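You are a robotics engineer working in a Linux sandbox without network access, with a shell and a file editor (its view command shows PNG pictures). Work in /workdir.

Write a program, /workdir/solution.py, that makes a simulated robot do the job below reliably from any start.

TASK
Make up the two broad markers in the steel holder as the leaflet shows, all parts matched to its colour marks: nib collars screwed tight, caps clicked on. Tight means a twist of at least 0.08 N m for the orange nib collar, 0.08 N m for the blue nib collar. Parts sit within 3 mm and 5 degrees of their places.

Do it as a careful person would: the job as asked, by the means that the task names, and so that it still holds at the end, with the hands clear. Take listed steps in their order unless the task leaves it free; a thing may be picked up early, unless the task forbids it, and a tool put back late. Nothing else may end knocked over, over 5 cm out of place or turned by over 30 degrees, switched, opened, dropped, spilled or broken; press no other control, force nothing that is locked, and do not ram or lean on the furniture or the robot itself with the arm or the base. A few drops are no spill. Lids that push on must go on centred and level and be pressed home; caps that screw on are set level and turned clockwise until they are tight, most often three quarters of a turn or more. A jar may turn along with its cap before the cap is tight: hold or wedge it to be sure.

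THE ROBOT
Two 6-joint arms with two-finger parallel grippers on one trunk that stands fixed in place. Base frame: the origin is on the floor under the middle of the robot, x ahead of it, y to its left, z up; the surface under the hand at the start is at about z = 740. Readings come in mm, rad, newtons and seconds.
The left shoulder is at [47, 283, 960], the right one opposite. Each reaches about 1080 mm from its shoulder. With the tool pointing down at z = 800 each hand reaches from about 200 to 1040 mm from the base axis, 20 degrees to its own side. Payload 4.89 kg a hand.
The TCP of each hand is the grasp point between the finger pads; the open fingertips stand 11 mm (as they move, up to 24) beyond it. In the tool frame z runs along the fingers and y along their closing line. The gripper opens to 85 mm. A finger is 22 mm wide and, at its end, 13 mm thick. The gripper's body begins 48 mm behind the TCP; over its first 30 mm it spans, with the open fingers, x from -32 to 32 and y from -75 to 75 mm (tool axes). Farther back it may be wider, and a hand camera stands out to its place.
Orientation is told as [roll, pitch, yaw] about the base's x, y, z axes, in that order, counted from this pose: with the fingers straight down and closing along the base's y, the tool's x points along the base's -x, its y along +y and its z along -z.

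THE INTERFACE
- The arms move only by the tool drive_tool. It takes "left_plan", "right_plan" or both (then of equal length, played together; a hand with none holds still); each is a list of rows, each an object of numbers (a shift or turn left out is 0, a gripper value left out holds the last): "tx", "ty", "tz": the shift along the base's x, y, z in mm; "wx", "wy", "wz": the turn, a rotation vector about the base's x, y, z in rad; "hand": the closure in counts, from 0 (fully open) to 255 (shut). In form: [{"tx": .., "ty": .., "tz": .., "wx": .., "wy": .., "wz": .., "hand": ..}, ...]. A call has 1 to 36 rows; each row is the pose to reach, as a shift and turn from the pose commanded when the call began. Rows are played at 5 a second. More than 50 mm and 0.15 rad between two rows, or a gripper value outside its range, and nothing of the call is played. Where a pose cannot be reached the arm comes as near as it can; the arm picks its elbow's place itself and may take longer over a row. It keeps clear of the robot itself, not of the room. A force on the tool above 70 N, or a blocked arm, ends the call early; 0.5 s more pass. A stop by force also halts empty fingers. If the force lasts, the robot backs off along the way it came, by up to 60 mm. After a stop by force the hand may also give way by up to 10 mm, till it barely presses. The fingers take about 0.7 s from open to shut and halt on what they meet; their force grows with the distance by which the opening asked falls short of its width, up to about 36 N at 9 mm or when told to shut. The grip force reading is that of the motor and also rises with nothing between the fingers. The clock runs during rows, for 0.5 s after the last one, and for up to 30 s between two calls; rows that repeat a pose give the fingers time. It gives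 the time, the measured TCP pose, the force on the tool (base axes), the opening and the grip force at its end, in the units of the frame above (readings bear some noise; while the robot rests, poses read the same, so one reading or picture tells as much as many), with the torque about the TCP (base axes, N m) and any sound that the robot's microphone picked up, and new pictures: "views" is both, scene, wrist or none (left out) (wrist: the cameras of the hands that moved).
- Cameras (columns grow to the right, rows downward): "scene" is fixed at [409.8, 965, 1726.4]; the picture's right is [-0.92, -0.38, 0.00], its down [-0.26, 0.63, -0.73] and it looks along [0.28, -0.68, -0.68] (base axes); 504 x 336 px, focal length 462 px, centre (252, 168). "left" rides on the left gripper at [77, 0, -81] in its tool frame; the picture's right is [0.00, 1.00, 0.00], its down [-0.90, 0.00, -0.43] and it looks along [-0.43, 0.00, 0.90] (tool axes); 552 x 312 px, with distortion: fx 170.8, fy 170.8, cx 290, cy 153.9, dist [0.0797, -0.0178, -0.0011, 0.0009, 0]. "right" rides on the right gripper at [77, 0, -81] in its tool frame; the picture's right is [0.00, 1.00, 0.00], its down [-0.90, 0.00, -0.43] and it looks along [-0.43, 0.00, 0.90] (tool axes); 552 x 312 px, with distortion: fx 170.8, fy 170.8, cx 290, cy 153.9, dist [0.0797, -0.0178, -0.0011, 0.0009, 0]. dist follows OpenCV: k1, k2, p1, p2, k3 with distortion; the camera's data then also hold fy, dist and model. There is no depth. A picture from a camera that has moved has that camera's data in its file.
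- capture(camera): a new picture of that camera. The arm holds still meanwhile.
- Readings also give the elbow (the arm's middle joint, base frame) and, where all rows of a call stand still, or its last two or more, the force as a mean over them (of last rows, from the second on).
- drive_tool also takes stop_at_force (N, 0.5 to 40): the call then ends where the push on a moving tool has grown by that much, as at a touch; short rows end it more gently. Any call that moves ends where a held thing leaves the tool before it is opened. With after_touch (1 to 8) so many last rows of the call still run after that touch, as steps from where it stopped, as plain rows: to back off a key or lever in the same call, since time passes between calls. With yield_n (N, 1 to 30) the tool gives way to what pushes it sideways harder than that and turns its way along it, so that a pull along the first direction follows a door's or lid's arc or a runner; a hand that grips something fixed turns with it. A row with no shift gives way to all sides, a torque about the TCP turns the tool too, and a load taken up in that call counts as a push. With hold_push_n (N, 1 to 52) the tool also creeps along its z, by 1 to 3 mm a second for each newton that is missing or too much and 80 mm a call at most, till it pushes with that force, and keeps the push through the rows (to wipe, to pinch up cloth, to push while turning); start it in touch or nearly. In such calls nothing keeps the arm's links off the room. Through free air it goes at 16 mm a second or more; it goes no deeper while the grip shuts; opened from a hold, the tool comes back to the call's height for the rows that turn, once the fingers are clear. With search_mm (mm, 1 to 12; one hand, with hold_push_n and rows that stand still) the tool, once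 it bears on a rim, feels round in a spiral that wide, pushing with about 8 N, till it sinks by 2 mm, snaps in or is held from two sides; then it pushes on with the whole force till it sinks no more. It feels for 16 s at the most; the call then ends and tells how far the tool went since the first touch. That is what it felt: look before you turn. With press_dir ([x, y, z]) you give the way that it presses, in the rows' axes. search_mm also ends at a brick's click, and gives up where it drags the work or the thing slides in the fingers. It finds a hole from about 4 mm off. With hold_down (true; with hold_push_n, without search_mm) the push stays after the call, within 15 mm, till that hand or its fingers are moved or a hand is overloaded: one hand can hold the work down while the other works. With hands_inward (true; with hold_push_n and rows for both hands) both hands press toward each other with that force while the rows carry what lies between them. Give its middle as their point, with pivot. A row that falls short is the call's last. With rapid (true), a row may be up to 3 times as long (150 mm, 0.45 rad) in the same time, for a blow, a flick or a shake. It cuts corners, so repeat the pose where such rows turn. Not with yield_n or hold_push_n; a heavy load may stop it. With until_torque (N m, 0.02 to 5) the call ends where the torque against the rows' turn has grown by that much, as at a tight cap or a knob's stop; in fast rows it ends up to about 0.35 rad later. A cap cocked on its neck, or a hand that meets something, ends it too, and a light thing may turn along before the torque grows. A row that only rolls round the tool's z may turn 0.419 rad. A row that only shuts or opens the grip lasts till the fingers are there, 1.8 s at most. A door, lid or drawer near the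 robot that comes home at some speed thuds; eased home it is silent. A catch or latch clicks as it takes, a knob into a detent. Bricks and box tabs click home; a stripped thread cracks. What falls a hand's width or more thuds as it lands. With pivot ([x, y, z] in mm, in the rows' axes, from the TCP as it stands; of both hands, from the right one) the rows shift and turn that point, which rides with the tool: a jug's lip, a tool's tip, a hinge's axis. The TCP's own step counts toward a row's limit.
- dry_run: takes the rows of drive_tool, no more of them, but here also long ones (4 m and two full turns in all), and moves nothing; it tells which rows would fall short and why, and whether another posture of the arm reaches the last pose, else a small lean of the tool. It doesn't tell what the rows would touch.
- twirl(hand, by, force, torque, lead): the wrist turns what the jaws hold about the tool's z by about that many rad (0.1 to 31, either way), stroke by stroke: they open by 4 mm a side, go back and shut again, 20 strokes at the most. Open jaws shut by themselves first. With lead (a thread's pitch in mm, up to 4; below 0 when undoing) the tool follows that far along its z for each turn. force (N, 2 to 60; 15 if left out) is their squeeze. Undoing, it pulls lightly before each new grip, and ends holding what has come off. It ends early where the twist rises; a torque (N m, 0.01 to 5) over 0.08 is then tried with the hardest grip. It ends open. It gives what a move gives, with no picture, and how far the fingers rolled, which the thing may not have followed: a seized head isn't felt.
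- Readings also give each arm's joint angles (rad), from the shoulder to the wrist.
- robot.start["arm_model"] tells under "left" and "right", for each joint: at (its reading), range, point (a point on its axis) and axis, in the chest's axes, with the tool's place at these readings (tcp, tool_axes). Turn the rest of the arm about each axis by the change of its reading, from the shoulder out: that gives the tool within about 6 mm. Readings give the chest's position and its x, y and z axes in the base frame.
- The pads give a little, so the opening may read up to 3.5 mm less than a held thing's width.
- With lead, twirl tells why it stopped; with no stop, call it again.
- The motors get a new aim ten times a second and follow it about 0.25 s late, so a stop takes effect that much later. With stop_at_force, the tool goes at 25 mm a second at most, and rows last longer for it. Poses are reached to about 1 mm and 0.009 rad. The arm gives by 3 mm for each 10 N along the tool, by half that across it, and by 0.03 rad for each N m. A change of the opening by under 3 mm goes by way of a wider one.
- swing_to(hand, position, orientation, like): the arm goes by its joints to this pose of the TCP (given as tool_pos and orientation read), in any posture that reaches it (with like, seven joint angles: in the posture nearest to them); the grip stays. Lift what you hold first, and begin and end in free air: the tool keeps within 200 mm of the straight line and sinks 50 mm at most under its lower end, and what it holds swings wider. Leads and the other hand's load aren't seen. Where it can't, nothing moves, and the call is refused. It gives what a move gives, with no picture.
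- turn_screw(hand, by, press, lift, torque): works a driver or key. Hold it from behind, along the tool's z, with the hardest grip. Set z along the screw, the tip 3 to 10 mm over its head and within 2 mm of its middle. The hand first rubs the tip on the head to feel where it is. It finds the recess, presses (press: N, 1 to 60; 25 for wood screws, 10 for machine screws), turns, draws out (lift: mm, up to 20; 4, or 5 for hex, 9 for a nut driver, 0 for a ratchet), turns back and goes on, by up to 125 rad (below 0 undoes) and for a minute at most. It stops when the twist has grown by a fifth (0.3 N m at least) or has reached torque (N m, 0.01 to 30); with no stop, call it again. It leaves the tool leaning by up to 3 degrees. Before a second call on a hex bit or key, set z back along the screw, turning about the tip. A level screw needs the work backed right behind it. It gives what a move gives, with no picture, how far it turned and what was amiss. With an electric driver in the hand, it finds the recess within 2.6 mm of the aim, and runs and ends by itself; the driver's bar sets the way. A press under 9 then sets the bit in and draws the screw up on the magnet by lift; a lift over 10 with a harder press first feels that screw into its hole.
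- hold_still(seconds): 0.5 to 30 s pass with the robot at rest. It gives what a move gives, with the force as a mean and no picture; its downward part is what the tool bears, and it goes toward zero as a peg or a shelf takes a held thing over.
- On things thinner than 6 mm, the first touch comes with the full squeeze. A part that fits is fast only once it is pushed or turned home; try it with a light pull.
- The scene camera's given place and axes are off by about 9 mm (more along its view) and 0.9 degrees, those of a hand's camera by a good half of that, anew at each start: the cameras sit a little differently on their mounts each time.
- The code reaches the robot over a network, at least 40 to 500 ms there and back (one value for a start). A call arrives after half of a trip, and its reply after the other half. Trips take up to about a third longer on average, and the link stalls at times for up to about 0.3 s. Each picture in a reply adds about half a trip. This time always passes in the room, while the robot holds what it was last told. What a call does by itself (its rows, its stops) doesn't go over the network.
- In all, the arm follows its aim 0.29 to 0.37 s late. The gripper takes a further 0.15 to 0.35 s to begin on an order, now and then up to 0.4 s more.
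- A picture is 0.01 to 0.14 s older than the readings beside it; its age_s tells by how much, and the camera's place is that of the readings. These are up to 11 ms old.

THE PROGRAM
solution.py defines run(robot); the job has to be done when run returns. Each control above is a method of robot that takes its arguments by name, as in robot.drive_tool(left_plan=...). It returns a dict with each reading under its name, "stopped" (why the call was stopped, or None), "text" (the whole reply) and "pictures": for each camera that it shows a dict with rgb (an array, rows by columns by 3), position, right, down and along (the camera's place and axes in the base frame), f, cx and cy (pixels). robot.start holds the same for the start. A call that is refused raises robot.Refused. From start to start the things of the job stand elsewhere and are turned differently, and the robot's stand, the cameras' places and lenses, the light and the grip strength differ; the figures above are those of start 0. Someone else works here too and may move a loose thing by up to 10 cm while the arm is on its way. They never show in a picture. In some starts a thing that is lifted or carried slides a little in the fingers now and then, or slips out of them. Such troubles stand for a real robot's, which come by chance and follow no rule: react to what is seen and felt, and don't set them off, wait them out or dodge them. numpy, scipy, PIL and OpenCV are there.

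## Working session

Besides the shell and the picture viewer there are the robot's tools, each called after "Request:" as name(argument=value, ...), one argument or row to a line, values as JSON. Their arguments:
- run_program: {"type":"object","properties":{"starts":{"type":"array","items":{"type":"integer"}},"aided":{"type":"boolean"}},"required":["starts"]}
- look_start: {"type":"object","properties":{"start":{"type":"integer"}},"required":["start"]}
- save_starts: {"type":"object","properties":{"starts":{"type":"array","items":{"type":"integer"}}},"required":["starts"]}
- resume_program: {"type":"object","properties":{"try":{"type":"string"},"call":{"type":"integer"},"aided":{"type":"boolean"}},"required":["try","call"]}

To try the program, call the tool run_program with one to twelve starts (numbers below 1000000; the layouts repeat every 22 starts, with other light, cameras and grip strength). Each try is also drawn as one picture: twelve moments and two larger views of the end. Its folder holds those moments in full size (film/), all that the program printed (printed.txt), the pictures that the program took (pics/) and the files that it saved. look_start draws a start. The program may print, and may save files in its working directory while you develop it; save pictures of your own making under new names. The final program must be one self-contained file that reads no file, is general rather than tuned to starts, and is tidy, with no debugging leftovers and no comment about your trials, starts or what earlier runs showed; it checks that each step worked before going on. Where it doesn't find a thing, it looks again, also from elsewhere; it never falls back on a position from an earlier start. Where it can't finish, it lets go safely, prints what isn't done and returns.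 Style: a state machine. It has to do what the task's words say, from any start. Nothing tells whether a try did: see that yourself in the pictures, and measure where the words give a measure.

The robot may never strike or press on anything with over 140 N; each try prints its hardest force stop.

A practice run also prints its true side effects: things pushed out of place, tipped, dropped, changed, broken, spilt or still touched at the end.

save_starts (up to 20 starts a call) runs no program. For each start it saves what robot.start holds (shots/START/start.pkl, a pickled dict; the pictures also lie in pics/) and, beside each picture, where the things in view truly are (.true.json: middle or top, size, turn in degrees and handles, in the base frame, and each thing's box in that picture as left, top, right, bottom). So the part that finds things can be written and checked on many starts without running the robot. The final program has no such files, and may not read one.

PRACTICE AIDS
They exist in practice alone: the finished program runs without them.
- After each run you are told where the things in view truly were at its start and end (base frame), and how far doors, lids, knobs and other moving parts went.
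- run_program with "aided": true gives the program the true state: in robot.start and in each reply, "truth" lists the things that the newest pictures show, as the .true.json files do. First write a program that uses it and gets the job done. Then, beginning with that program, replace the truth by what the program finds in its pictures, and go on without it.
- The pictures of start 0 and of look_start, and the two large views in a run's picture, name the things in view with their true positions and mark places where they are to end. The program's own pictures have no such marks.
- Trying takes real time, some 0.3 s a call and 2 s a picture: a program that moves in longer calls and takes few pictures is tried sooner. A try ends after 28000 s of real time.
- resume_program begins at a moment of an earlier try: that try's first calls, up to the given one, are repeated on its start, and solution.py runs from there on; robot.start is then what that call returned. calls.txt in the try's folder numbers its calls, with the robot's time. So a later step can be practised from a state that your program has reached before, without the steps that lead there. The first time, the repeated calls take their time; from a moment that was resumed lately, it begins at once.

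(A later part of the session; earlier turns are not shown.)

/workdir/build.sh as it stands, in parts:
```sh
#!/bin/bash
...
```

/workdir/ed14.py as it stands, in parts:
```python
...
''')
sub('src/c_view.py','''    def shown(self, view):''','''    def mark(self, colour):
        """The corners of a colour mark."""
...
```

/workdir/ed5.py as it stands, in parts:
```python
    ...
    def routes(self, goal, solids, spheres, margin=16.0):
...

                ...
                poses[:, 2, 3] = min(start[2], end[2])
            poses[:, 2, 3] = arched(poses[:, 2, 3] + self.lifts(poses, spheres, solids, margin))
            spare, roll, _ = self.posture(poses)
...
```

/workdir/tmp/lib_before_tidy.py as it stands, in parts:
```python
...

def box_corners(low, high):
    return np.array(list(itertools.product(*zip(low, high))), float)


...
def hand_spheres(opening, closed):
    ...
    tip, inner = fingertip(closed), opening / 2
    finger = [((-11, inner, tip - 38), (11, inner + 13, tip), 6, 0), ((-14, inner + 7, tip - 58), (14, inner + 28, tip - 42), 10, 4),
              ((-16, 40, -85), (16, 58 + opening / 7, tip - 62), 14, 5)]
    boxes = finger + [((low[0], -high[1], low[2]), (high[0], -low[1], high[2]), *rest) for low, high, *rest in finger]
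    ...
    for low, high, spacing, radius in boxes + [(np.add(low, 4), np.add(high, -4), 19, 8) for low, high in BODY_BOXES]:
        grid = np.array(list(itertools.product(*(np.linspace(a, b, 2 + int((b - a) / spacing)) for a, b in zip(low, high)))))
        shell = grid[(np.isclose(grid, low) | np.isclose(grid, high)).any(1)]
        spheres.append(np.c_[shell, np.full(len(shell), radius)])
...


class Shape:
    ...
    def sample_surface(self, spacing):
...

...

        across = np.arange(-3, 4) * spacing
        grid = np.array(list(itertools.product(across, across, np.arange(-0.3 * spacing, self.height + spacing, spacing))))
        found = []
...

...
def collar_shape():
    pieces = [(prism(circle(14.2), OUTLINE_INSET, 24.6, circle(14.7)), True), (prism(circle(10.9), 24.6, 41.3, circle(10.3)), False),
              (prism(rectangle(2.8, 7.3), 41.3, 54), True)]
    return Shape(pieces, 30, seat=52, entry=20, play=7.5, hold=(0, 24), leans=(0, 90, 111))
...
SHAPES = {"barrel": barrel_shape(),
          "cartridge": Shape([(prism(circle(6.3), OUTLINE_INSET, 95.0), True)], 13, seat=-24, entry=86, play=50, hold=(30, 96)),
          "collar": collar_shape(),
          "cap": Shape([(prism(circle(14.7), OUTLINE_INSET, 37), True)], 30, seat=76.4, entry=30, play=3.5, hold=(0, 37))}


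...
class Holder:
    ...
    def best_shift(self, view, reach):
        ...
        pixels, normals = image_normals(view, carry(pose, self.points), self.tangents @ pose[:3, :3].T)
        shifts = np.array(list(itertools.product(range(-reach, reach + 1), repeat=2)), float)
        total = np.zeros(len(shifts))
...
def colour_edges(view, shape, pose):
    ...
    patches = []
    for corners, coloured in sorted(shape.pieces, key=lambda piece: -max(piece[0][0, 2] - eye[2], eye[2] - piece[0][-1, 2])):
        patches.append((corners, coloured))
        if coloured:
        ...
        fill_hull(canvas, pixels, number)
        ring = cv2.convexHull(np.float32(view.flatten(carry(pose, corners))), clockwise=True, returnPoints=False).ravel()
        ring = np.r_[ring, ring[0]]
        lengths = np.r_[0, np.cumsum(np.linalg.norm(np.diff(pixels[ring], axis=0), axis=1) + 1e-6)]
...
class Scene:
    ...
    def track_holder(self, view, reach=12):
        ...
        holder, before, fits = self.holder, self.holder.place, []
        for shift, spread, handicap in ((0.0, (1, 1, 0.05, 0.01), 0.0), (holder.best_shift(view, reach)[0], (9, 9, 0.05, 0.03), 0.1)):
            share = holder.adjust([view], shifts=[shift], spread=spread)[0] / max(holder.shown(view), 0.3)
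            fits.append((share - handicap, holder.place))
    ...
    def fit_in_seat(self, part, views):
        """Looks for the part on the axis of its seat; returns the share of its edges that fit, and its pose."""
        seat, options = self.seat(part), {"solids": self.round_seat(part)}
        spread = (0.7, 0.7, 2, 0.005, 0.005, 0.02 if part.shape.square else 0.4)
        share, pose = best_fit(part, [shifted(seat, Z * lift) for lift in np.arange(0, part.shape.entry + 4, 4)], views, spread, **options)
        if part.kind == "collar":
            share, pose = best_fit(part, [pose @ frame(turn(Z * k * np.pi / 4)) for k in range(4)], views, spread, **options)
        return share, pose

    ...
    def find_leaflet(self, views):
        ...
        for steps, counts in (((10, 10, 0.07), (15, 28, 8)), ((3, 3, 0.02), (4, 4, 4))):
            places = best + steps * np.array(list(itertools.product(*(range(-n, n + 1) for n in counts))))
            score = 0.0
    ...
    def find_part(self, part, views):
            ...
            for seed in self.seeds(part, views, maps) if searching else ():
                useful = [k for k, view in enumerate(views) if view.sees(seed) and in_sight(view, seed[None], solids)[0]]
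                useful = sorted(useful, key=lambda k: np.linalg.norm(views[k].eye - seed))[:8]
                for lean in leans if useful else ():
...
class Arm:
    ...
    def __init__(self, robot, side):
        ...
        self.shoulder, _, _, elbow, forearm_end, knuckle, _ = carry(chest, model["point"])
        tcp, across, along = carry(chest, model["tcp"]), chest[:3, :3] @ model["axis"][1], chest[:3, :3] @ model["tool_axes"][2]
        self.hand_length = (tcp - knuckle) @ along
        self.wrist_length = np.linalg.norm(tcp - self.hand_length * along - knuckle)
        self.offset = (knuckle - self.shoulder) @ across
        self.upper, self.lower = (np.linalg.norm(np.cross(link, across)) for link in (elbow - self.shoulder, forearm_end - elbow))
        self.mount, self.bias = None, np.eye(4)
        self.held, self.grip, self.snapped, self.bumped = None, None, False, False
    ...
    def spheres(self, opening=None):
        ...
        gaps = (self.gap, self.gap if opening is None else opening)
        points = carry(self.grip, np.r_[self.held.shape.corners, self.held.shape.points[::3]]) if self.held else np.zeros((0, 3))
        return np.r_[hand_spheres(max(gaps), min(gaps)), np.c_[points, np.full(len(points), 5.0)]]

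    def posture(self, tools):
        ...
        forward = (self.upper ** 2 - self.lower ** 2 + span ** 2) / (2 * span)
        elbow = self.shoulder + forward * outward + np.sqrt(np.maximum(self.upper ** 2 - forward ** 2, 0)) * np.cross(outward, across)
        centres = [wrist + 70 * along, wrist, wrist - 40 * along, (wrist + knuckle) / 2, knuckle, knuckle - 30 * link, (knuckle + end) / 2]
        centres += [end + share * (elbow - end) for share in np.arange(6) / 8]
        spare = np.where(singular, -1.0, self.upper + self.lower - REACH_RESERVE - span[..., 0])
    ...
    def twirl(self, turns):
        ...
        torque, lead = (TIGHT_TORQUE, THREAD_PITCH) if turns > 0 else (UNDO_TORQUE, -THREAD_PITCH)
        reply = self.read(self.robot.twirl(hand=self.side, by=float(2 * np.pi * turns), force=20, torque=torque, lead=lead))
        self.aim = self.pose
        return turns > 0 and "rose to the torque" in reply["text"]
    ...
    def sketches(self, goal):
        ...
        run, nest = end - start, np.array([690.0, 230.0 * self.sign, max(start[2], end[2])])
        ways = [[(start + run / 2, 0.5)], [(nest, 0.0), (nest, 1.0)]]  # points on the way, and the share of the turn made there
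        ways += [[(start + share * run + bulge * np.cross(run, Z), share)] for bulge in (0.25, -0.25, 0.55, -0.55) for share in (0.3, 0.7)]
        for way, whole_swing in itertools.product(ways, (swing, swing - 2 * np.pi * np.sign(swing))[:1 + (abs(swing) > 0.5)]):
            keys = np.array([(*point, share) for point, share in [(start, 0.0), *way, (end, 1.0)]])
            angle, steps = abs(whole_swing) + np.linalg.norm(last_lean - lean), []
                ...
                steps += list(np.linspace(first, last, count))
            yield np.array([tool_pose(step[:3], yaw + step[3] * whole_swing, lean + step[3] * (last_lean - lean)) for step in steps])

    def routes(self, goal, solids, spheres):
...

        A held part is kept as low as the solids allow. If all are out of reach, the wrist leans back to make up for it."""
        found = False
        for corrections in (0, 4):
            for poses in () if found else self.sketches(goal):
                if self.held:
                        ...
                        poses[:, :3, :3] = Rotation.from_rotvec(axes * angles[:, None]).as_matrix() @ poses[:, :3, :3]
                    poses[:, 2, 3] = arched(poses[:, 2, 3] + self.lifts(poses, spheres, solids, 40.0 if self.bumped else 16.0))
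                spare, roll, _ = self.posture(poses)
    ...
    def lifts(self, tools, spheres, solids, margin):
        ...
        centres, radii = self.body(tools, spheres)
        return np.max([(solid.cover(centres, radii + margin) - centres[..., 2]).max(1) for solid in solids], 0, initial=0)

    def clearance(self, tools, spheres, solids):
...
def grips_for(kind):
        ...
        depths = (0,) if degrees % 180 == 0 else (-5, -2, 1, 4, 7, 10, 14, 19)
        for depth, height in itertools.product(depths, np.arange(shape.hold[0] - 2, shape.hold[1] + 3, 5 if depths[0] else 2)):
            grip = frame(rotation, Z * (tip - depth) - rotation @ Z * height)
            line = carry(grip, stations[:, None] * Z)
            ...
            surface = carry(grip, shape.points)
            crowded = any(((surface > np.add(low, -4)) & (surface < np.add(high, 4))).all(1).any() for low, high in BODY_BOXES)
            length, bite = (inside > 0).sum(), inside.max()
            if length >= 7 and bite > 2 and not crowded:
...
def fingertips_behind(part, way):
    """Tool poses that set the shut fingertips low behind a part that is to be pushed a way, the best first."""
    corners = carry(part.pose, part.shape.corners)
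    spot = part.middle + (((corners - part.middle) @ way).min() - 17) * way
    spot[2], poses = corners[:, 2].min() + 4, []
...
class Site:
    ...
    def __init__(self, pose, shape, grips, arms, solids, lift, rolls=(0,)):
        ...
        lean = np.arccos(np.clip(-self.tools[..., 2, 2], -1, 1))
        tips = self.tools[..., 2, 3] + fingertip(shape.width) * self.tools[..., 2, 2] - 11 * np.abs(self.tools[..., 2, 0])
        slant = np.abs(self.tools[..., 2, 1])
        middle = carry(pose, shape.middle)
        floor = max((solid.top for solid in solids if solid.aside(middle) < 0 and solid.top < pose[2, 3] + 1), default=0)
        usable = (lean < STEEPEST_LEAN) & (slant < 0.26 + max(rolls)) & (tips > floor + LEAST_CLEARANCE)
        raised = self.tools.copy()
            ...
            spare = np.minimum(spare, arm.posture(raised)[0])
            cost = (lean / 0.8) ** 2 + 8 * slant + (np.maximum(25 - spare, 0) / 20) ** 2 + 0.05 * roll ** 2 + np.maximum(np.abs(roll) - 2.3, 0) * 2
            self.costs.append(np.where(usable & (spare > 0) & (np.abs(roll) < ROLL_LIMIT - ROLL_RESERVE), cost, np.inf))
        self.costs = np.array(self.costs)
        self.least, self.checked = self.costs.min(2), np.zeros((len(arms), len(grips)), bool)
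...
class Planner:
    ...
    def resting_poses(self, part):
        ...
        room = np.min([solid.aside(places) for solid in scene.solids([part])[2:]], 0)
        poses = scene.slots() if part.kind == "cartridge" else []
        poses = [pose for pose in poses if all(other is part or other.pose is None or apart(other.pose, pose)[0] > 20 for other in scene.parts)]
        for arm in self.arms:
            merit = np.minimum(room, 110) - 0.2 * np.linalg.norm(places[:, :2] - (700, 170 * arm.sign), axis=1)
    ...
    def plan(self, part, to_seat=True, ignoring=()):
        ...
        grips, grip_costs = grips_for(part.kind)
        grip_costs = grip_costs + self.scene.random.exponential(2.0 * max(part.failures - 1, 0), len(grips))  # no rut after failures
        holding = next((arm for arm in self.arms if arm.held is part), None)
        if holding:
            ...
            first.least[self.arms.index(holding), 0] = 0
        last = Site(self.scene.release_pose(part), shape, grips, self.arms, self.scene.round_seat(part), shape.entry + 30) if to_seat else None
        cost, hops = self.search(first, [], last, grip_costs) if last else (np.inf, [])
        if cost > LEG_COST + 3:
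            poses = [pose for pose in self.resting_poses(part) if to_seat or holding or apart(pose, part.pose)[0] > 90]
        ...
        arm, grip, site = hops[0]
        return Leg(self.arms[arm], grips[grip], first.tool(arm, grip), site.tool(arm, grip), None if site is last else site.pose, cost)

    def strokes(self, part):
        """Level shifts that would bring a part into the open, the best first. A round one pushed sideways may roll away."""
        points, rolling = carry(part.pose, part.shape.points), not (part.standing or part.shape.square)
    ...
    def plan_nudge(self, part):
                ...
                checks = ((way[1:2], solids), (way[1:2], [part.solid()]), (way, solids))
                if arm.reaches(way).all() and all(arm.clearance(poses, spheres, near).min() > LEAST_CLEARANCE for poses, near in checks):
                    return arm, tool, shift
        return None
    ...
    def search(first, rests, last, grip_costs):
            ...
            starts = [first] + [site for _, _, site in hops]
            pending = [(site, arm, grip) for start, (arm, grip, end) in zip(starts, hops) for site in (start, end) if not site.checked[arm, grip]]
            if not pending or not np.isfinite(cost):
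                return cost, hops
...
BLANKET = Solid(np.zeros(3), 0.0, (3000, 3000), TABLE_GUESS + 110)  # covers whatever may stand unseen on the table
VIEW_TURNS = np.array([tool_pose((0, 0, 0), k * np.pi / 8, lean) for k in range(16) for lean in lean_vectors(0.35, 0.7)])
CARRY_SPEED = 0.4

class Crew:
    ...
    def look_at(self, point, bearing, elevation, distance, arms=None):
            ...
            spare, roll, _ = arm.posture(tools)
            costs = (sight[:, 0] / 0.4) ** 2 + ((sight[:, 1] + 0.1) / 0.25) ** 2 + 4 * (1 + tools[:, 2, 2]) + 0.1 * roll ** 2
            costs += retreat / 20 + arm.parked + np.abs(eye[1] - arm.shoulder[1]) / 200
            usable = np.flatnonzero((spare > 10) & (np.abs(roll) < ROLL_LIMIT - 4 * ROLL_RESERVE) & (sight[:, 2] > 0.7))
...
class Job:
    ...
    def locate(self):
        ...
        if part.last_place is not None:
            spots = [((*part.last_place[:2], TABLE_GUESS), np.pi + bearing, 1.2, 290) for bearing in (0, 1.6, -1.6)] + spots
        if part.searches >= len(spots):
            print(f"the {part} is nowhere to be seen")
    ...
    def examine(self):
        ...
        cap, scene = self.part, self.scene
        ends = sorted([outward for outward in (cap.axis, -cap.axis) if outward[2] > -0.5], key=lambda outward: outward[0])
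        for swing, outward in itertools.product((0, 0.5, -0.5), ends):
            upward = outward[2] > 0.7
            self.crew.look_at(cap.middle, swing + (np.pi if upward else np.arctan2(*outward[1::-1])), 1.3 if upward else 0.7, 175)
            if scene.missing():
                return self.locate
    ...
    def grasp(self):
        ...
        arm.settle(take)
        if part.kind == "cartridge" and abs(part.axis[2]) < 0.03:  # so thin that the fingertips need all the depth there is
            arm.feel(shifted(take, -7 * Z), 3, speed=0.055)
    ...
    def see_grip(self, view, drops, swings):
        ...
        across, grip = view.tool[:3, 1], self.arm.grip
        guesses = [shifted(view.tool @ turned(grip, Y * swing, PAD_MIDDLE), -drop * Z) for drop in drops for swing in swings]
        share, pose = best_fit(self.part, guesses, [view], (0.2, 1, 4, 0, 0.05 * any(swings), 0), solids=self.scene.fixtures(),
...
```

```bash
cd /workdir && cat > ed16.py <<'EOF'
from edit import *
B,D,E,F,G,H,I=['src/'+n+'.py' for n in 'b_shapes d_fit e_scene f_arm g_plan h_crew i_job'.split()]
sub(B,'''(11, inner + 13, tip), 6, 0), ((-14,''','''(11, inner + 13, tip), 6, 0),
              ((-14,''')
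sub(B,'''        grid = np.array(list(itertools.product(*(np.linspace(a, b, 2 + int((b - a) / spacing)) for a, b in zip(low, high)))))
''','''        grid = lattice(*(np.linspace(a, b, 2 + int((b - a) / spacing)) for a, b in zip(low, high)))
''')
sub(B,'''np.array(list(itertools.product(across, across, np.arange(-0.3 * spacing, self.height + spacing, spacing))))''','''lattice(across, across, np.arange(-0.3 * spacing, self.height + spacing, spacing))''')
sub('src/a_head.py','''def box_corners(low, high):
    return np.array(list(itertools.product(*zip(low, high))), float)''','''def lattice(*coordinates):
    """All points that can be made from the given values for each coordinate."""
    return np.array(list(itertools.product(*coordinates)), float)


def box_corners(low, high):
    return lattice(*zip(low, high))''')
sub('src/c_view.py','''np.array(list(itertools.product(range(-reach, reach + 1), repeat=2)), float)''','''lattice(range(-reach, reach + 1), range(-reach, reach + 1))''')
sub(E,'''np.array(list(itertools.product(*(range(-n, n + 1) for n in counts))))''','''lattice(*(range(-n, n + 1) for n in counts))''')
sub(B,'''circle(14.7)), True), (prism(circle(10.9)''','''circle(14.7)), True),
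              (prism(circle(10.9)''')
sub(B,'''95.0), True)], 13, seat=-24''','''95.0), True)], 13,
                             seat=-24''')
sub(B,'''37), True)], 30, seat=76.4''','''37), True)], 30,
                       seat=76.4''')
sub(D,'''    for corners, coloured in sorted(shape.pieces, key=lambda piece: -max(piece[0][0, 2] - eye[2], eye[2] - piece[0][-1, 2])):
''','''    far_first = sorted(shape.pieces, key=lambda piece: -max(piece[0][0, 2] - eye[2], eye[2] - piece[0][-1, 2]))
    for corners, coloured in far_first:
''')
sub(D,'''        ring = cv2.convexHull(np.float32(view.flatten(carry(pose, corners))), clockwise=True, returnPoints=False).ravel()
''','''        flat = np.float32(view.flatten(carry(pose, corners)))
        ring = cv2.convexHull(flat, clockwise=True, returnPoints=False).ravel()
''')
sub(E,'''        for shift, spread, handicap in ((0.0, (1, 1, 0.05, 0.01), 0.0), (holder.best_shift(view, reach)[0], (9, 9, 0.05, 0.03), 0.1)):
''','''        stayed, moved = (0.0, (1, 1, 0.05, 0.01), 0.0), (holder.best_shift(view, reach)[0], (9, 9, 0.05, 0.03), 0.1)
        for shift, spread, handicap in (stayed, moved):
''')
sub(E,'''        seat, options = self.seat(part), {"solids": self.round_seat(part)}
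''','''        seat, solids = self.seat(part), self.round_seat(part)
''')
sub(E,'''        share, pose = best_fit(part, [shifted(seat, Z * lift) for lift in np.arange(0, part.shape.entry + 4, 4)], views, spread, **options)
''','''        lifted = [shifted(seat, Z * lift) for lift in np.arange(0, part.shape.entry + 4, 4)]
        share, pose = best_fit(part, lifted, views, spread, solids=solids)
''')
sub(E,'''            share, pose = best_fit(part, [pose @ frame(turn(Z * k * np.pi / 4)) for k in range(4)], views, spread, **options)
''','''            spun = [pose @ frame(turn(Z * k * np.pi / 4)) for k in range(4)]
            share, pose = best_fit(part, spun, views, spread, solids=solids)
''')
sub(E,'''[k for k, view in enumerate(views) if view.sees(seed) and in_sight''','''[k for k, view in enumerate(views)
                          if view.sees(seed) and in_sight''')
sub(F,'''        tcp, across, along = carry(chest, model["tcp"]), chest[:3, :3] @ model["axis"][1], chest[:3, :3] @ model["tool_axes"][2]
''','''        tcp = carry(chest, model["tcp"])
        across, along = chest[:3, :3] @ model["axis"][1], chest[:3, :3] @ model["tool_axes"][2]
''')
sub(F,'''        self.upper, self.lower = (np.linalg.norm(np.cross(link, across)) for link in (elbow - self.shoulder, forearm_end - elbow))
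''','''        self.upper = np.linalg.norm(np.cross(elbow - self.shoulder, across))
        self.lower = np.linalg.norm(np.cross(forearm_end - elbow, across))
''')
sub(F,'''        points = carry(self.grip, np.r_[self.held.shape.corners, self.held.shape.points[::3]]) if self.held else np.zeros((0, 3))
        return np.r_[hand_spheres(max(gaps), min(gaps)), np.c_[points, np.full(len(points), 5.0)]]
''','''        hand = hand_spheres(max(gaps), min(gaps))
        if not self.held:
            return hand
        points = carry(self.grip, np.r_[self.held.shape.corners, self.held.shape.points[::3]])
        return np.r_[hand, np.c_[points, np.full(len(points), 5.0)]]
''')
sub(F,'''        elbow = self.shoulder + forward * outward + np.sqrt(np.maximum(self.upper ** 2 - forward ** 2, 0)) * np.cross(outward, across)
''','''        rise = np.sqrt(np.maximum(self.upper ** 2 - forward ** 2, 0))
        elbow = self.shoulder + forward * outward + rise * np.cross(outward, across)
''')
sub(F,'''(wrist + knuckle) / 2, knuckle, knuckle - 30 * link''','''(wrist + knuckle) / 2,
                   knuckle, knuckle - 30 * link''')
sub(F,'''        reply = self.read(self.robot.twirl(hand=self.side, by=float(2 * np.pi * turns), force=20, torque=torque, lead=lead))
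''','''        reply = self.robot.twirl(hand=self.side, by=float(2 * np.pi * turns), force=20, torque=torque, lead=lead)
        self.read(reply)
''')
sub(F,'''        ways = [[(start + run / 2, 0.5)], [(nest, 0.0), (nest, 1.0)]]  # points on the way, and the share of the turn made there
        ways += [[(start + share * run + bulge * np.cross(run, Z), share)] for bulge in (0.25, -0.25, 0.55, -0.55) for share in (0.3, 0.7)]
        for way, whole_swing in itertools.product(ways, (swing, swing - 2 * np.pi * np.sign(swing))[:1 + (abs(swing) > 0.5)]):
''','''        # a way is a list of points to pass, each with the share of the turn that is made by then
        ways = [[(start + run / 2, 0.5)], [(nest, 0.0), (nest, 1.0)]]
        ways += [[(start + share * run + bulge * np.cross(run, Z), share)]
                 for bulge in (0.25, -0.25, 0.55, -0.55) for share in (0.3, 0.7)]
        swings = [swing, swing - 2 * np.pi * np.sign(swing)] if abs(swing) > 0.5 else [swing]
        for way, whole_swing in itertools.product(ways, swings):
''')
sub(F,'''lean + step[3] * (last_lean - lean)) for step in steps])''','''lean + step[3] * (last_lean - lean))
                            for step in steps])''')
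sub(F,'''        A held part is kept as low as the solids allow. If all are out of reach, the wrist leans back to make up for it."""
        found = False
''','''        A held part is kept as low as the solids allow.
        If all chains are out of reach, the wrist leans back to make up for it."""
        found, margin = False, 40.0 if self.bumped else 16.0
''')
sub(F,'''solids, 40.0 if self.bumped else 16.0))''','''solids, margin))''')
sub(F,'''        return np.max([(solid.cover(centres, radii + margin) - centres[..., 2]).max(1) for solid in solids], 0, initial=0)
''','''        lacks = [(solid.cover(centres, radii + margin) - centres[..., 2]).max(1) for solid in solids]
        return np.max(lacks, 0, initial=0)
''')
sub(G,'''        for depth, height in itertools.product(depths, np.arange(shape.hold[0] - 2, shape.hold[1] + 3, 5 if depths[0] else 2)):
''','''        heights = np.arange(shape.hold[0] - 2, shape.hold[1] + 3, 5 if depths[0] else 2)
        for depth, height in itertools.product(depths, heights):
''')
sub(G,'''.all(1).any() for low, high in BODY_BOXES)''','''.all(1).any()
                          for low, high in BODY_BOXES)''')
sub(G,'''        tips = self.tools[..., 2, 3] + fingertip(shape.width) * self.tools[..., 2, 2] - 11 * np.abs(self.tools[..., 2, 0])
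        slant = np.abs(self.tools[..., 2, 1])
''','''        rise_x, rise_y, rise_z, height = np.moveaxis(self.tools[..., 2, :], -1, 0)
        tips, slant = height + fingertip(shape.width) * rise_z - 11 * np.abs(rise_x), np.abs(rise_y)
''')
sub(G,'''        floor = max((solid.top for solid in solids if solid.aside(middle) < 0 and solid.top < pose[2, 3] + 1), default=0)
''','''        below = [solid.top for solid in solids if solid.aside(middle) < 0 and solid.top < pose[2, 3] + 1]
        floor = max(below, default=0)
''')
sub(G,''' / 20) ** 2 + 0.05 * roll ** 2 + np.maximum(np.abs(roll) - 2.3, 0) * 2
''',''' / 20) ** 2
            cost += 0.05 * roll ** 2 + np.maximum(np.abs(roll) - 2.3, 0) * 2
''')
sub(G,'''        poses = scene.slots() if part.kind == "cartridge" else []
        poses = [pose for pose in poses if all(other is part or other.pose is None or apart(other.pose, pose)[0] > 20 for other in scene.parts)]
''','''        others = [other.pose for other in scene.parts if other is not part and other.pose is not None]
        slots = scene.slots() if part.kind == "cartridge" else []
        poses = [slot for slot in slots if all(apart(other, slot)[0] > 20 for other in others)]
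''')
sub(G,'''        grip_costs = grip_costs + self.scene.random.exponential(2.0 * max(part.failures - 1, 0), len(grips))  # no rut after failures
''','''        variety = 2.0 * max(part.failures - 1, 0)  # so that what has failed is not tried over and over
        grip_costs = grip_costs + self.scene.random.exponential(variety, len(grips))
''')
sub(G,'''        last = Site(self.scene.release_pose(part), shape, grips, self.arms, self.scene.round_seat(part), shape.entry + 30) if to_seat else None
        cost, hops = self.search(first, [], last, grip_costs) if last else (np.inf, [])
''','''        last, cost, hops = None, np.inf, []
        if to_seat:
            seat, near = self.scene.release_pose(part), self.scene.round_seat(part)
            last = Site(seat, shape, grips, self.arms, near, shape.entry + 30)
            cost, hops = self.search(first, [], last, grip_costs)
''')
sub(G,'''        return Leg(self.arms[arm], grips[grip], first.tool(arm, grip), site.tool(arm, grip), None if site is last else site.pose, cost)
''','''        rest = None if site is last else site.pose
        return Leg(self.arms[arm], grips[grip], first.tool(arm, grip), site.tool(arm, grip), rest, cost)
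''')
sub(G,'''the best first. A round one pushed sideways may roll away."""''','''the best first.

        A round part that is pushed sideways may roll away."""''')
sub(G,'''                if arm.reaches(way).all() and all(arm.clearance(poses, spheres, near).min() > LEAST_CLEARANCE for poses, near in checks):
''','''                clear = (arm.clearance(poses, spheres, near).min() > LEAST_CLEARANCE for poses, near in checks)
                if arm.reaches(way).all() and all(clear):
''')
sub(G,'''in zip(starts, hops) for site in (start, end)''','''in zip(starts, hops)
                       for site in (start, end)''')
sub(H,'''VIEW_TURNS = np.array([tool_pose((0, 0, 0), k * np.pi / 8, lean) for k in range(16) for lean''','''VIEW_TURNS = np.array([tool_pose((0, 0, 0), k * np.pi / 8, lean)
                       for k in range(16) for lean''')
sub(H,''' + 4 * (1 + tools[:, 2, 2]) + 0.1 * roll ** 2
            costs += retreat / 20''',''' + 4 * (1 + tools[:, 2, 2])
            costs += 0.1 * roll ** 2 + retreat / 20''')
sub(I,'''            spots = [((*part.last_place[:2], TABLE_GUESS), np.pi + bearing, 1.2, 290) for bearing in (0, 1.6, -1.6)] + spots
''','''            spots[:0] = [((*part.last_place[:2], TABLE_GUESS), np.pi + bearing, 1.2, 290) for bearing in (0, 1.6, -1.6)]
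''')
sub(I,'''        ends = sorted([outward for outward in (cap.axis, -cap.axis) if outward[2] > -0.5], key=lambda outward: outward[0])
''','''        ends = sorted([end for end in (cap.axis, -cap.axis) if end[2] > -0.5], key=lambda end: end[0])
''')
sub(I,'''            upward = outward[2] > 0.7
            self.crew.look_at(cap.middle, swing + (np.pi if upward else np.arctan2(*outward[1::-1])), 1.3 if upward else 0.7, 175)
''','''            bearing, elevation = (np.pi, 1.3) if outward[2] > 0.7 else (np.arctan2(outward[1], outward[0]), 0.7)
            self.crew.look_at(cap.middle, bearing + swing, elevation, 175)
''')
sub(I,'''  # so thin that the fingertips need all the depth there is''','''  # so thin that the fingertips need all the depth''')
sub(I,'''-drop * Z) for drop in drops for swing in swings]''','''-drop * Z)
                   for drop in drops for swing in swings]''')
sub(I,'''        share, pose = best_fit(self.part, guesses, [view], (0.2, 1, 4, 0, 0.05 * any(swings), 0), solids=self.scene.fixtures(),
''','''        spread = (0.2, 1, 4, 0, 0.05 * any(swings), 0)
        share, pose = best_fit(self.part, guesses, [view], spread, solids=self.scene.fixtures(),
''')
sub(I,'''                best = max(best, (share - handicap - SLIDE_HANDICAP * slide, slide, grip if slide > 2.0 else unslid), key=lambda fit: fit[0])
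''','''                merit = share - handicap - SLIDE_HANDICAP * slide
                if merit > best[0]:
                    best = merit, slide, grip if slide > 2.0 else unslid
''')
sub(I,'''"""Turns the collar clockwise until the twist shows that it is tight. One that has jammed above its seat is undone."""''','''"""Turns the collar clockwise until the twist shows it to be tight. One that jammed above its seat is undone."""''')
EOF
python3 ed16.py && ./build.sh && awk 'length>120{print NR": "$0}' lib.py; wc lib.py; cat > t32.py <<'EOF'
# replay a recorded run with two builds and compare the commands
import sys,importlib.util,time,numpy as np
from replay import *
def load(path):
    spec=importlib.util.spec_from_file_location('m',path);m=importlib.util.module_from_spec(spec);sys.modules['m']=m;spec.loader.exec_module(m);return m
m=load(sys.argv[2]);rb=Replay(sys.argv[1],int(sys.argv[3]));out=[]
def nxt(**kw): out.append(kw);return Replay.next(rb)
rb.drive_tool=rb.twirl=nxt
try: m.Job(rb).run()
except KeyboardInterrupt: pass
pickle.dump(out,open(sys.argv[4],'wb'))
EOF
(timeout 560 python3 t32.py 025_start81 tmp/lib_before_tidy.py 400 tmp/o1.pkl > tmp/c.txt 2>&1 & timeout 560 python3 t32.py 025_start81 lib.py 400 tmp/o2.pkl >tmp/b.txt 2>&1; wait); python3 - <<'EOF'
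import pickle,numpy as np
a,b=(pickle.load(open(f'/workdir/tmp/o{k}.pkl','rb')) for k in (1,2))
def flat(x):
    if isinstance(x,dict): return [v for k in sorted(x) for v in flat(x[k])]
    if isinstance(x,list): return [v for y in x for v in flat(y)]
    return [0.0] if isinstance(x,str) else [float(x)]
print(len(a),len(b),max(np.abs(np.subtract(flat(p),flat(q))).max() if len(flat(p))==len(flat(q)) else 1e9 for p,q in zip(a,b)))
EOF
sort tmp/b.txt | uniq -c | sort -rn | head -20
```

```text
  1998  12046 101474 lib.py
219 219 0.0
      5 approach: 'left'
      4 locate: 'right'
      3 locate: 'left'
      2 transfer: 'left'
      2 the blue collar is no longer where it was
      1 the orange collar is no longer where it was
      1 the blue cartridge is nowhere to be seen
      1 not done: blue cartridge, orange collar, blue collar, orange cap, blue cap
      1 locate: the right arm was stopped: the twist at the wrist rose to the torque asked for
      1 locate: the left arm was stopped: stopped in row 4 (left hand): the force on the tool changed by as much as was asked; the commanded pose now lies on the row's line, as far along as the tool got
      1 locate: the left arm was stopped: stopped in row 11 (left hand): the force on the tool changed by as much as was asked; the commanded pose now lies on the row's line, as far along as the tool got
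      1 approach: the blue cartridge does not fit the close picture
```

```bash
cd /workdir && ls && cat build.sh && wc -l src/*.py && ls runs | tail -5
```

```text
base.py
build.sh
cal1.py
collect.py
data
dev_hook.py
devlib.py
drops.py
e1.py
e2.py
e3.py
e4.py
e5.py
e6.py
e7.py
ed1.py
ed10.py
ed11.py
ed12.py
ed13.py
ed14.py
ed15.py
ed16.py
ed2.py
ed3.py
ed4.py
ed5.py
ed6.py
ed7.py
ed8.py
ed9.py
edit.py
final_truth.py
fuzz.py
ideal.py
inject.py
inject2.py
inject3.py
kin.py
lg.sh
lib.py
lib0.py
margins.py
pics
replay.py
runs
sheet.py
shots
show_truth.py
solution.py
src
src_bak_ctx3
start0
stats.py
t1.py
t10.py
t11.py
t12.py
t13.py
t14.py
t15.py
t16.py
t17.py
t18.py
t19.py
t2.py
t20.py
t21.py
t22.py
t23.py
t24.py
t25.py
t26.py
t27.py
t28.py
t29.py
t3.py
t30.py
t31.py
t32.py
t4.py
t5.py
t6.py
t7.py
t8.py
t9.py
tmp
tr.py
#!/bin/bash
# ./build.sh        -> lib.py, and solution.py with the development wrapper
# ./build.sh final  -> solution.py without it
cd /workdir; cat src/[a-y]_*.py > lib.py
if [ "$1" = final ]; then cp lib.py solution.py; else cat lib.py dev_hook.py > solution.py; fi
python3 -c "import solution"
   100 src/a_head.py
   211 src/b_shapes.py
   253 src/c_view.py
    93 src/d_fit.py
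   281 src/e_scene.py
   285 src/f_arm.py
   230 src/g_plan.py
    89 src/h_crew.py
   456 src/i_job.py
  1998 total
025_start77
025_start78
025_start79
025_start80
025_start81
```

```bash
cd /workdir && cat src/a_head.py src/h_crew.py
```

```text
"""Make up two broad markers in the steel holder: barrels, cartridges, nib collars, caps.

The hand cameras calibrate themselves on the holder and find the parts by fitting their shapes.
A state machine then takes the parts one by one in the leaflet's order. Lengths are in mm and
angles in rad. Poses are 4x4 matrices; a part's frame has its origin at the foot and z along its axis.
"""
import functools
import itertools
from dataclasses import dataclass, field

import cv2
import numpy as np
from scipy.optimize import least_squares
from scipy.spatial import ConvexHull
from scipy.spatial.transform import Rotation

SIDES = {"left": 1, "right": -1}
COLOURS = ("orange", "blue")
KINDS = ("barrel", "cartridge", "collar", "cap")
X, Y, Z = np.eye(3)
TOOL_DOWN = np.diag([-1.0, 1.0, -1.0])
TABLE_GUESS = 740.0


class Trouble(Exception):
    """A step did not work; the state machine decides how to go on."""


# ---------------------------------------------------------------- geometry

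def unit(v):
    return v / np.linalg.norm(v, axis=-1, keepdims=True)


def turn(vector):
    return cv2.Rodrigues(np.asarray(vector, float))[0]


def turn_vector(rotation):
    return Rotation.from_matrix(rotation).as_rotvec()


def frame(rotation=np.eye(3), origin=(0, 0, 0)):
    pose = np.eye(4)
    pose[:3, :3], pose[:3, 3] = rotation, origin
    return pose


def inverse(pose):
    return frame(pose[:3, :3].T, -pose[:3, :3].T @ pose[:3, 3])


def carry(pose, points):
    return np.asarray(points, float) @ pose[:3, :3].T + pose[:3, 3]


def shifted(pose, shift):
    return frame(pose[:3, :3], pose[:3, 3] + shift)


def turned(pose, vector, pivot):
    rotation = turn(vector)
    return frame(rotation, pivot - rotation @ pivot) @ pose


def angle_between(a, b):
    return np.arctan2(np.linalg.norm(np.cross(a, b)), np.dot(a, b))


def turn_onto(a, b):
    """The shortest turn that takes direction a to direction b, as a rotation vector."""
    axis = np.cross(a, b)
    return axis / max(np.linalg.norm(axis), 1e-9) * angle_between(a, b)


def circle(radius, corners=24):
    angles = np.arange(corners) * 2 * np.pi / corners
    return radius * np.c_[np.cos(angles), np.sin(angles)]


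def rectangle(half_x, half_y, corner=0.0):
    """Corners of a rectangle, counter-clockwise, optionally cut off."""
    quarter = [(half_x, half_y - corner), (half_x - corner, half_y)] if corner else [(half_x, half_y)]
    quarter = np.array(quarter, float)
    half = np.vstack([quarter, quarter[::-1] * (-1, 1)])
    return np.vstack([half, -half])


def prism(outline, low, high, top_outline=None):
    top_outline = outline if top_outline is None else top_outline
    return np.vstack([np.c_[outline, np.full(len(outline), low)], np.c_[top_outline, np.full(len(outline), high)]])


def lattice(*coordinates):
    """All points that can be made from the given values for each coordinate."""
    return np.array(list(itertools.product(*coordinates)), float)


def box_corners(low, high):
    return lattice(*zip(low, high))


# ---------------------------------------------------------------- moving about and looking

BLANKET = Solid(np.zeros(3), 0.0, (3000, 3000), TABLE_GUESS + 110)  # covers whatever may stand unseen on the table
VIEW_TURNS = np.array([tool_pose((0, 0, 0), k * np.pi / 8, lean)
                       for k in range(16) for lean in lean_vectors(0.35, 0.7)])
CARRY_SPEED = 0.4


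class Crew:
    """Both arms at the table. One moves at a time, and each picture keeps the scene up to date."""

    def __init__(self, robot, scene):
        self.scene, self.arms = scene, [Arm(robot, side) for side in SIDES]
        for arm in self.arms:
            scene.take_in(arm.view(robot.start))

    def obstacles(self, arm):
        if self.scene.holder is None:
            return [BLANKET]
        return self.scene.solids([arm.held]) + [BLANKET] * bool(self.scene.missing())

    def travel(self, arm, goal, opening=None):
        """Parks the other arm, then takes this one up, across and down to a pose."""
        for other in self.arms:
            if other is not arm:
                self.park(other)
        self.fly(arm, goal, opening)

    def park(self, arm):
        if not arm.parked:
            self.fly(arm, arm.home)

    def fly(self, arm, goal, opening=None):
        """Takes the first free way, or with a part in the hand the one that keeps it lowest, and slowly."""
        chains = arm.routes(goal, self.obstacles(arm), arm.spheres(opening))
        chain = min(chains, key=lambda chain: self.hazard(arm, chain), default=None) if arm.held else next(chains, None)
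        if chain is None:
            raise Trouble(f"the {arm.side} arm finds no free way")
        if apart(arm.aim, chain[0])[0] > 2:
            arm.move(chain[:1], speed=0.25)
        arm.move(chain[1:], [goal], opening=opening, speed=CARRY_SPEED if arm.held else 1.0)

    def hazard(self, arm, chain):
        """How high over the table, and how near its front edge, a chain of poses carries the held part."""
        x, _, z = np.array([carry(pose @ arm.grip, arm.held.shape.corners).min(0) for pose in chain[1:]]).T
        steps = [shift / ROW_SHIFT + angle / ROW_TURN for shift, angle in map(apart, chain, chain[1:])]
        return np.dot(z - TABLE_GUESS + np.maximum(self.scene.holder.place[0] - 60 - x, 0), steps)

    def hover(self, arm, pose, opening=None):
        """Takes the hand to the lowest place over a pose where it is clear of everything."""
        spheres = arm.spheres() if opening is None else hand_spheres(opening, opening)
        lift = arm.lifts(pose[None], spheres, self.obstacles(arm), 10.0)[0]
        self.travel(arm, shifted(pose, Z * lift), opening)

    def vantage(self, arm, pose):
        """A place beside a pose, low and within reach, where the held part leaves the view of what is under it free."""
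        away = -40 * unit(pose[:3, 0] * (1, 1, 0) - 1e-6 * X)
        places = np.array([shifted(pose, turn(Z * angle) @ away) for angle in (0, 0.7, -0.7, 1.4, -1.4)] + [pose])
        lifts = arm.lifts(places, arm.spheres(), self.obstacles(arm), 16.0)
        places[:, 2, 3] += lifts
        return places[np.argmin(lifts + (0, 12, 12, 24, 24, 36) + 1000 * ~arm.reaches(places))]

    def look(self, arm):
        view = arm.view()
        self.scene.take_in(view, arm.held)
        return view

    def look_at(self, point, bearing, elevation, distance, arms=None):
        """Takes a picture of a point from the given direction, or from as near to that as an arm gets."""
        wanted = point + distance * turn(Z * bearing) @ turn(-Y * elevation) @ X
        options = []
        for arm, retreat in itertools.product(arms or self.arms, range(0, 241, 30)):
            eye = wanted + retreat * unit(arm.shoulder + (300, 0, 150) - wanted)
            cameras, tools = VIEW_TURNS @ arm.mount, VIEW_TURNS.copy()
            tools[:, :3, 3] = eye - cameras[:, :3, 3]
            sight = unit(point - eye) @ cameras[:, :3, :3]
            spare, roll, _ = arm.posture(tools)
            costs = (sight[:, 0] / 0.4) ** 2 + ((sight[:, 1] + 0.1) / 0.25) ** 2 + 4 * (1 + tools[:, 2, 2])
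            costs += 0.1 * roll ** 2 + retreat / 20 + arm.parked + np.abs(eye[1] - arm.shoulder[1]) / 200
            usable = np.flatnonzero((spare > 10) & (np.abs(roll) < ROLL_LIMIT - 4 * ROLL_RESERVE) & (sight[:, 2] > 0.7))
            options += [(costs[k], arm, tools[k]) for k in usable[np.argsort(costs[usable])[:12]]]
        for _, arm, tool in sorted(options, key=lambda option: option[0]):
            spheres, solids = arm.spheres(), self.obstacles(arm)
            if arm.clearance(tool[None], spheres, solids)[0] > 18 and any(arm.routes(tool, solids, spheres)):
                self.travel(arm, tool)
                return self.look(arm)
        raise Trouble("no arm can look there")
```

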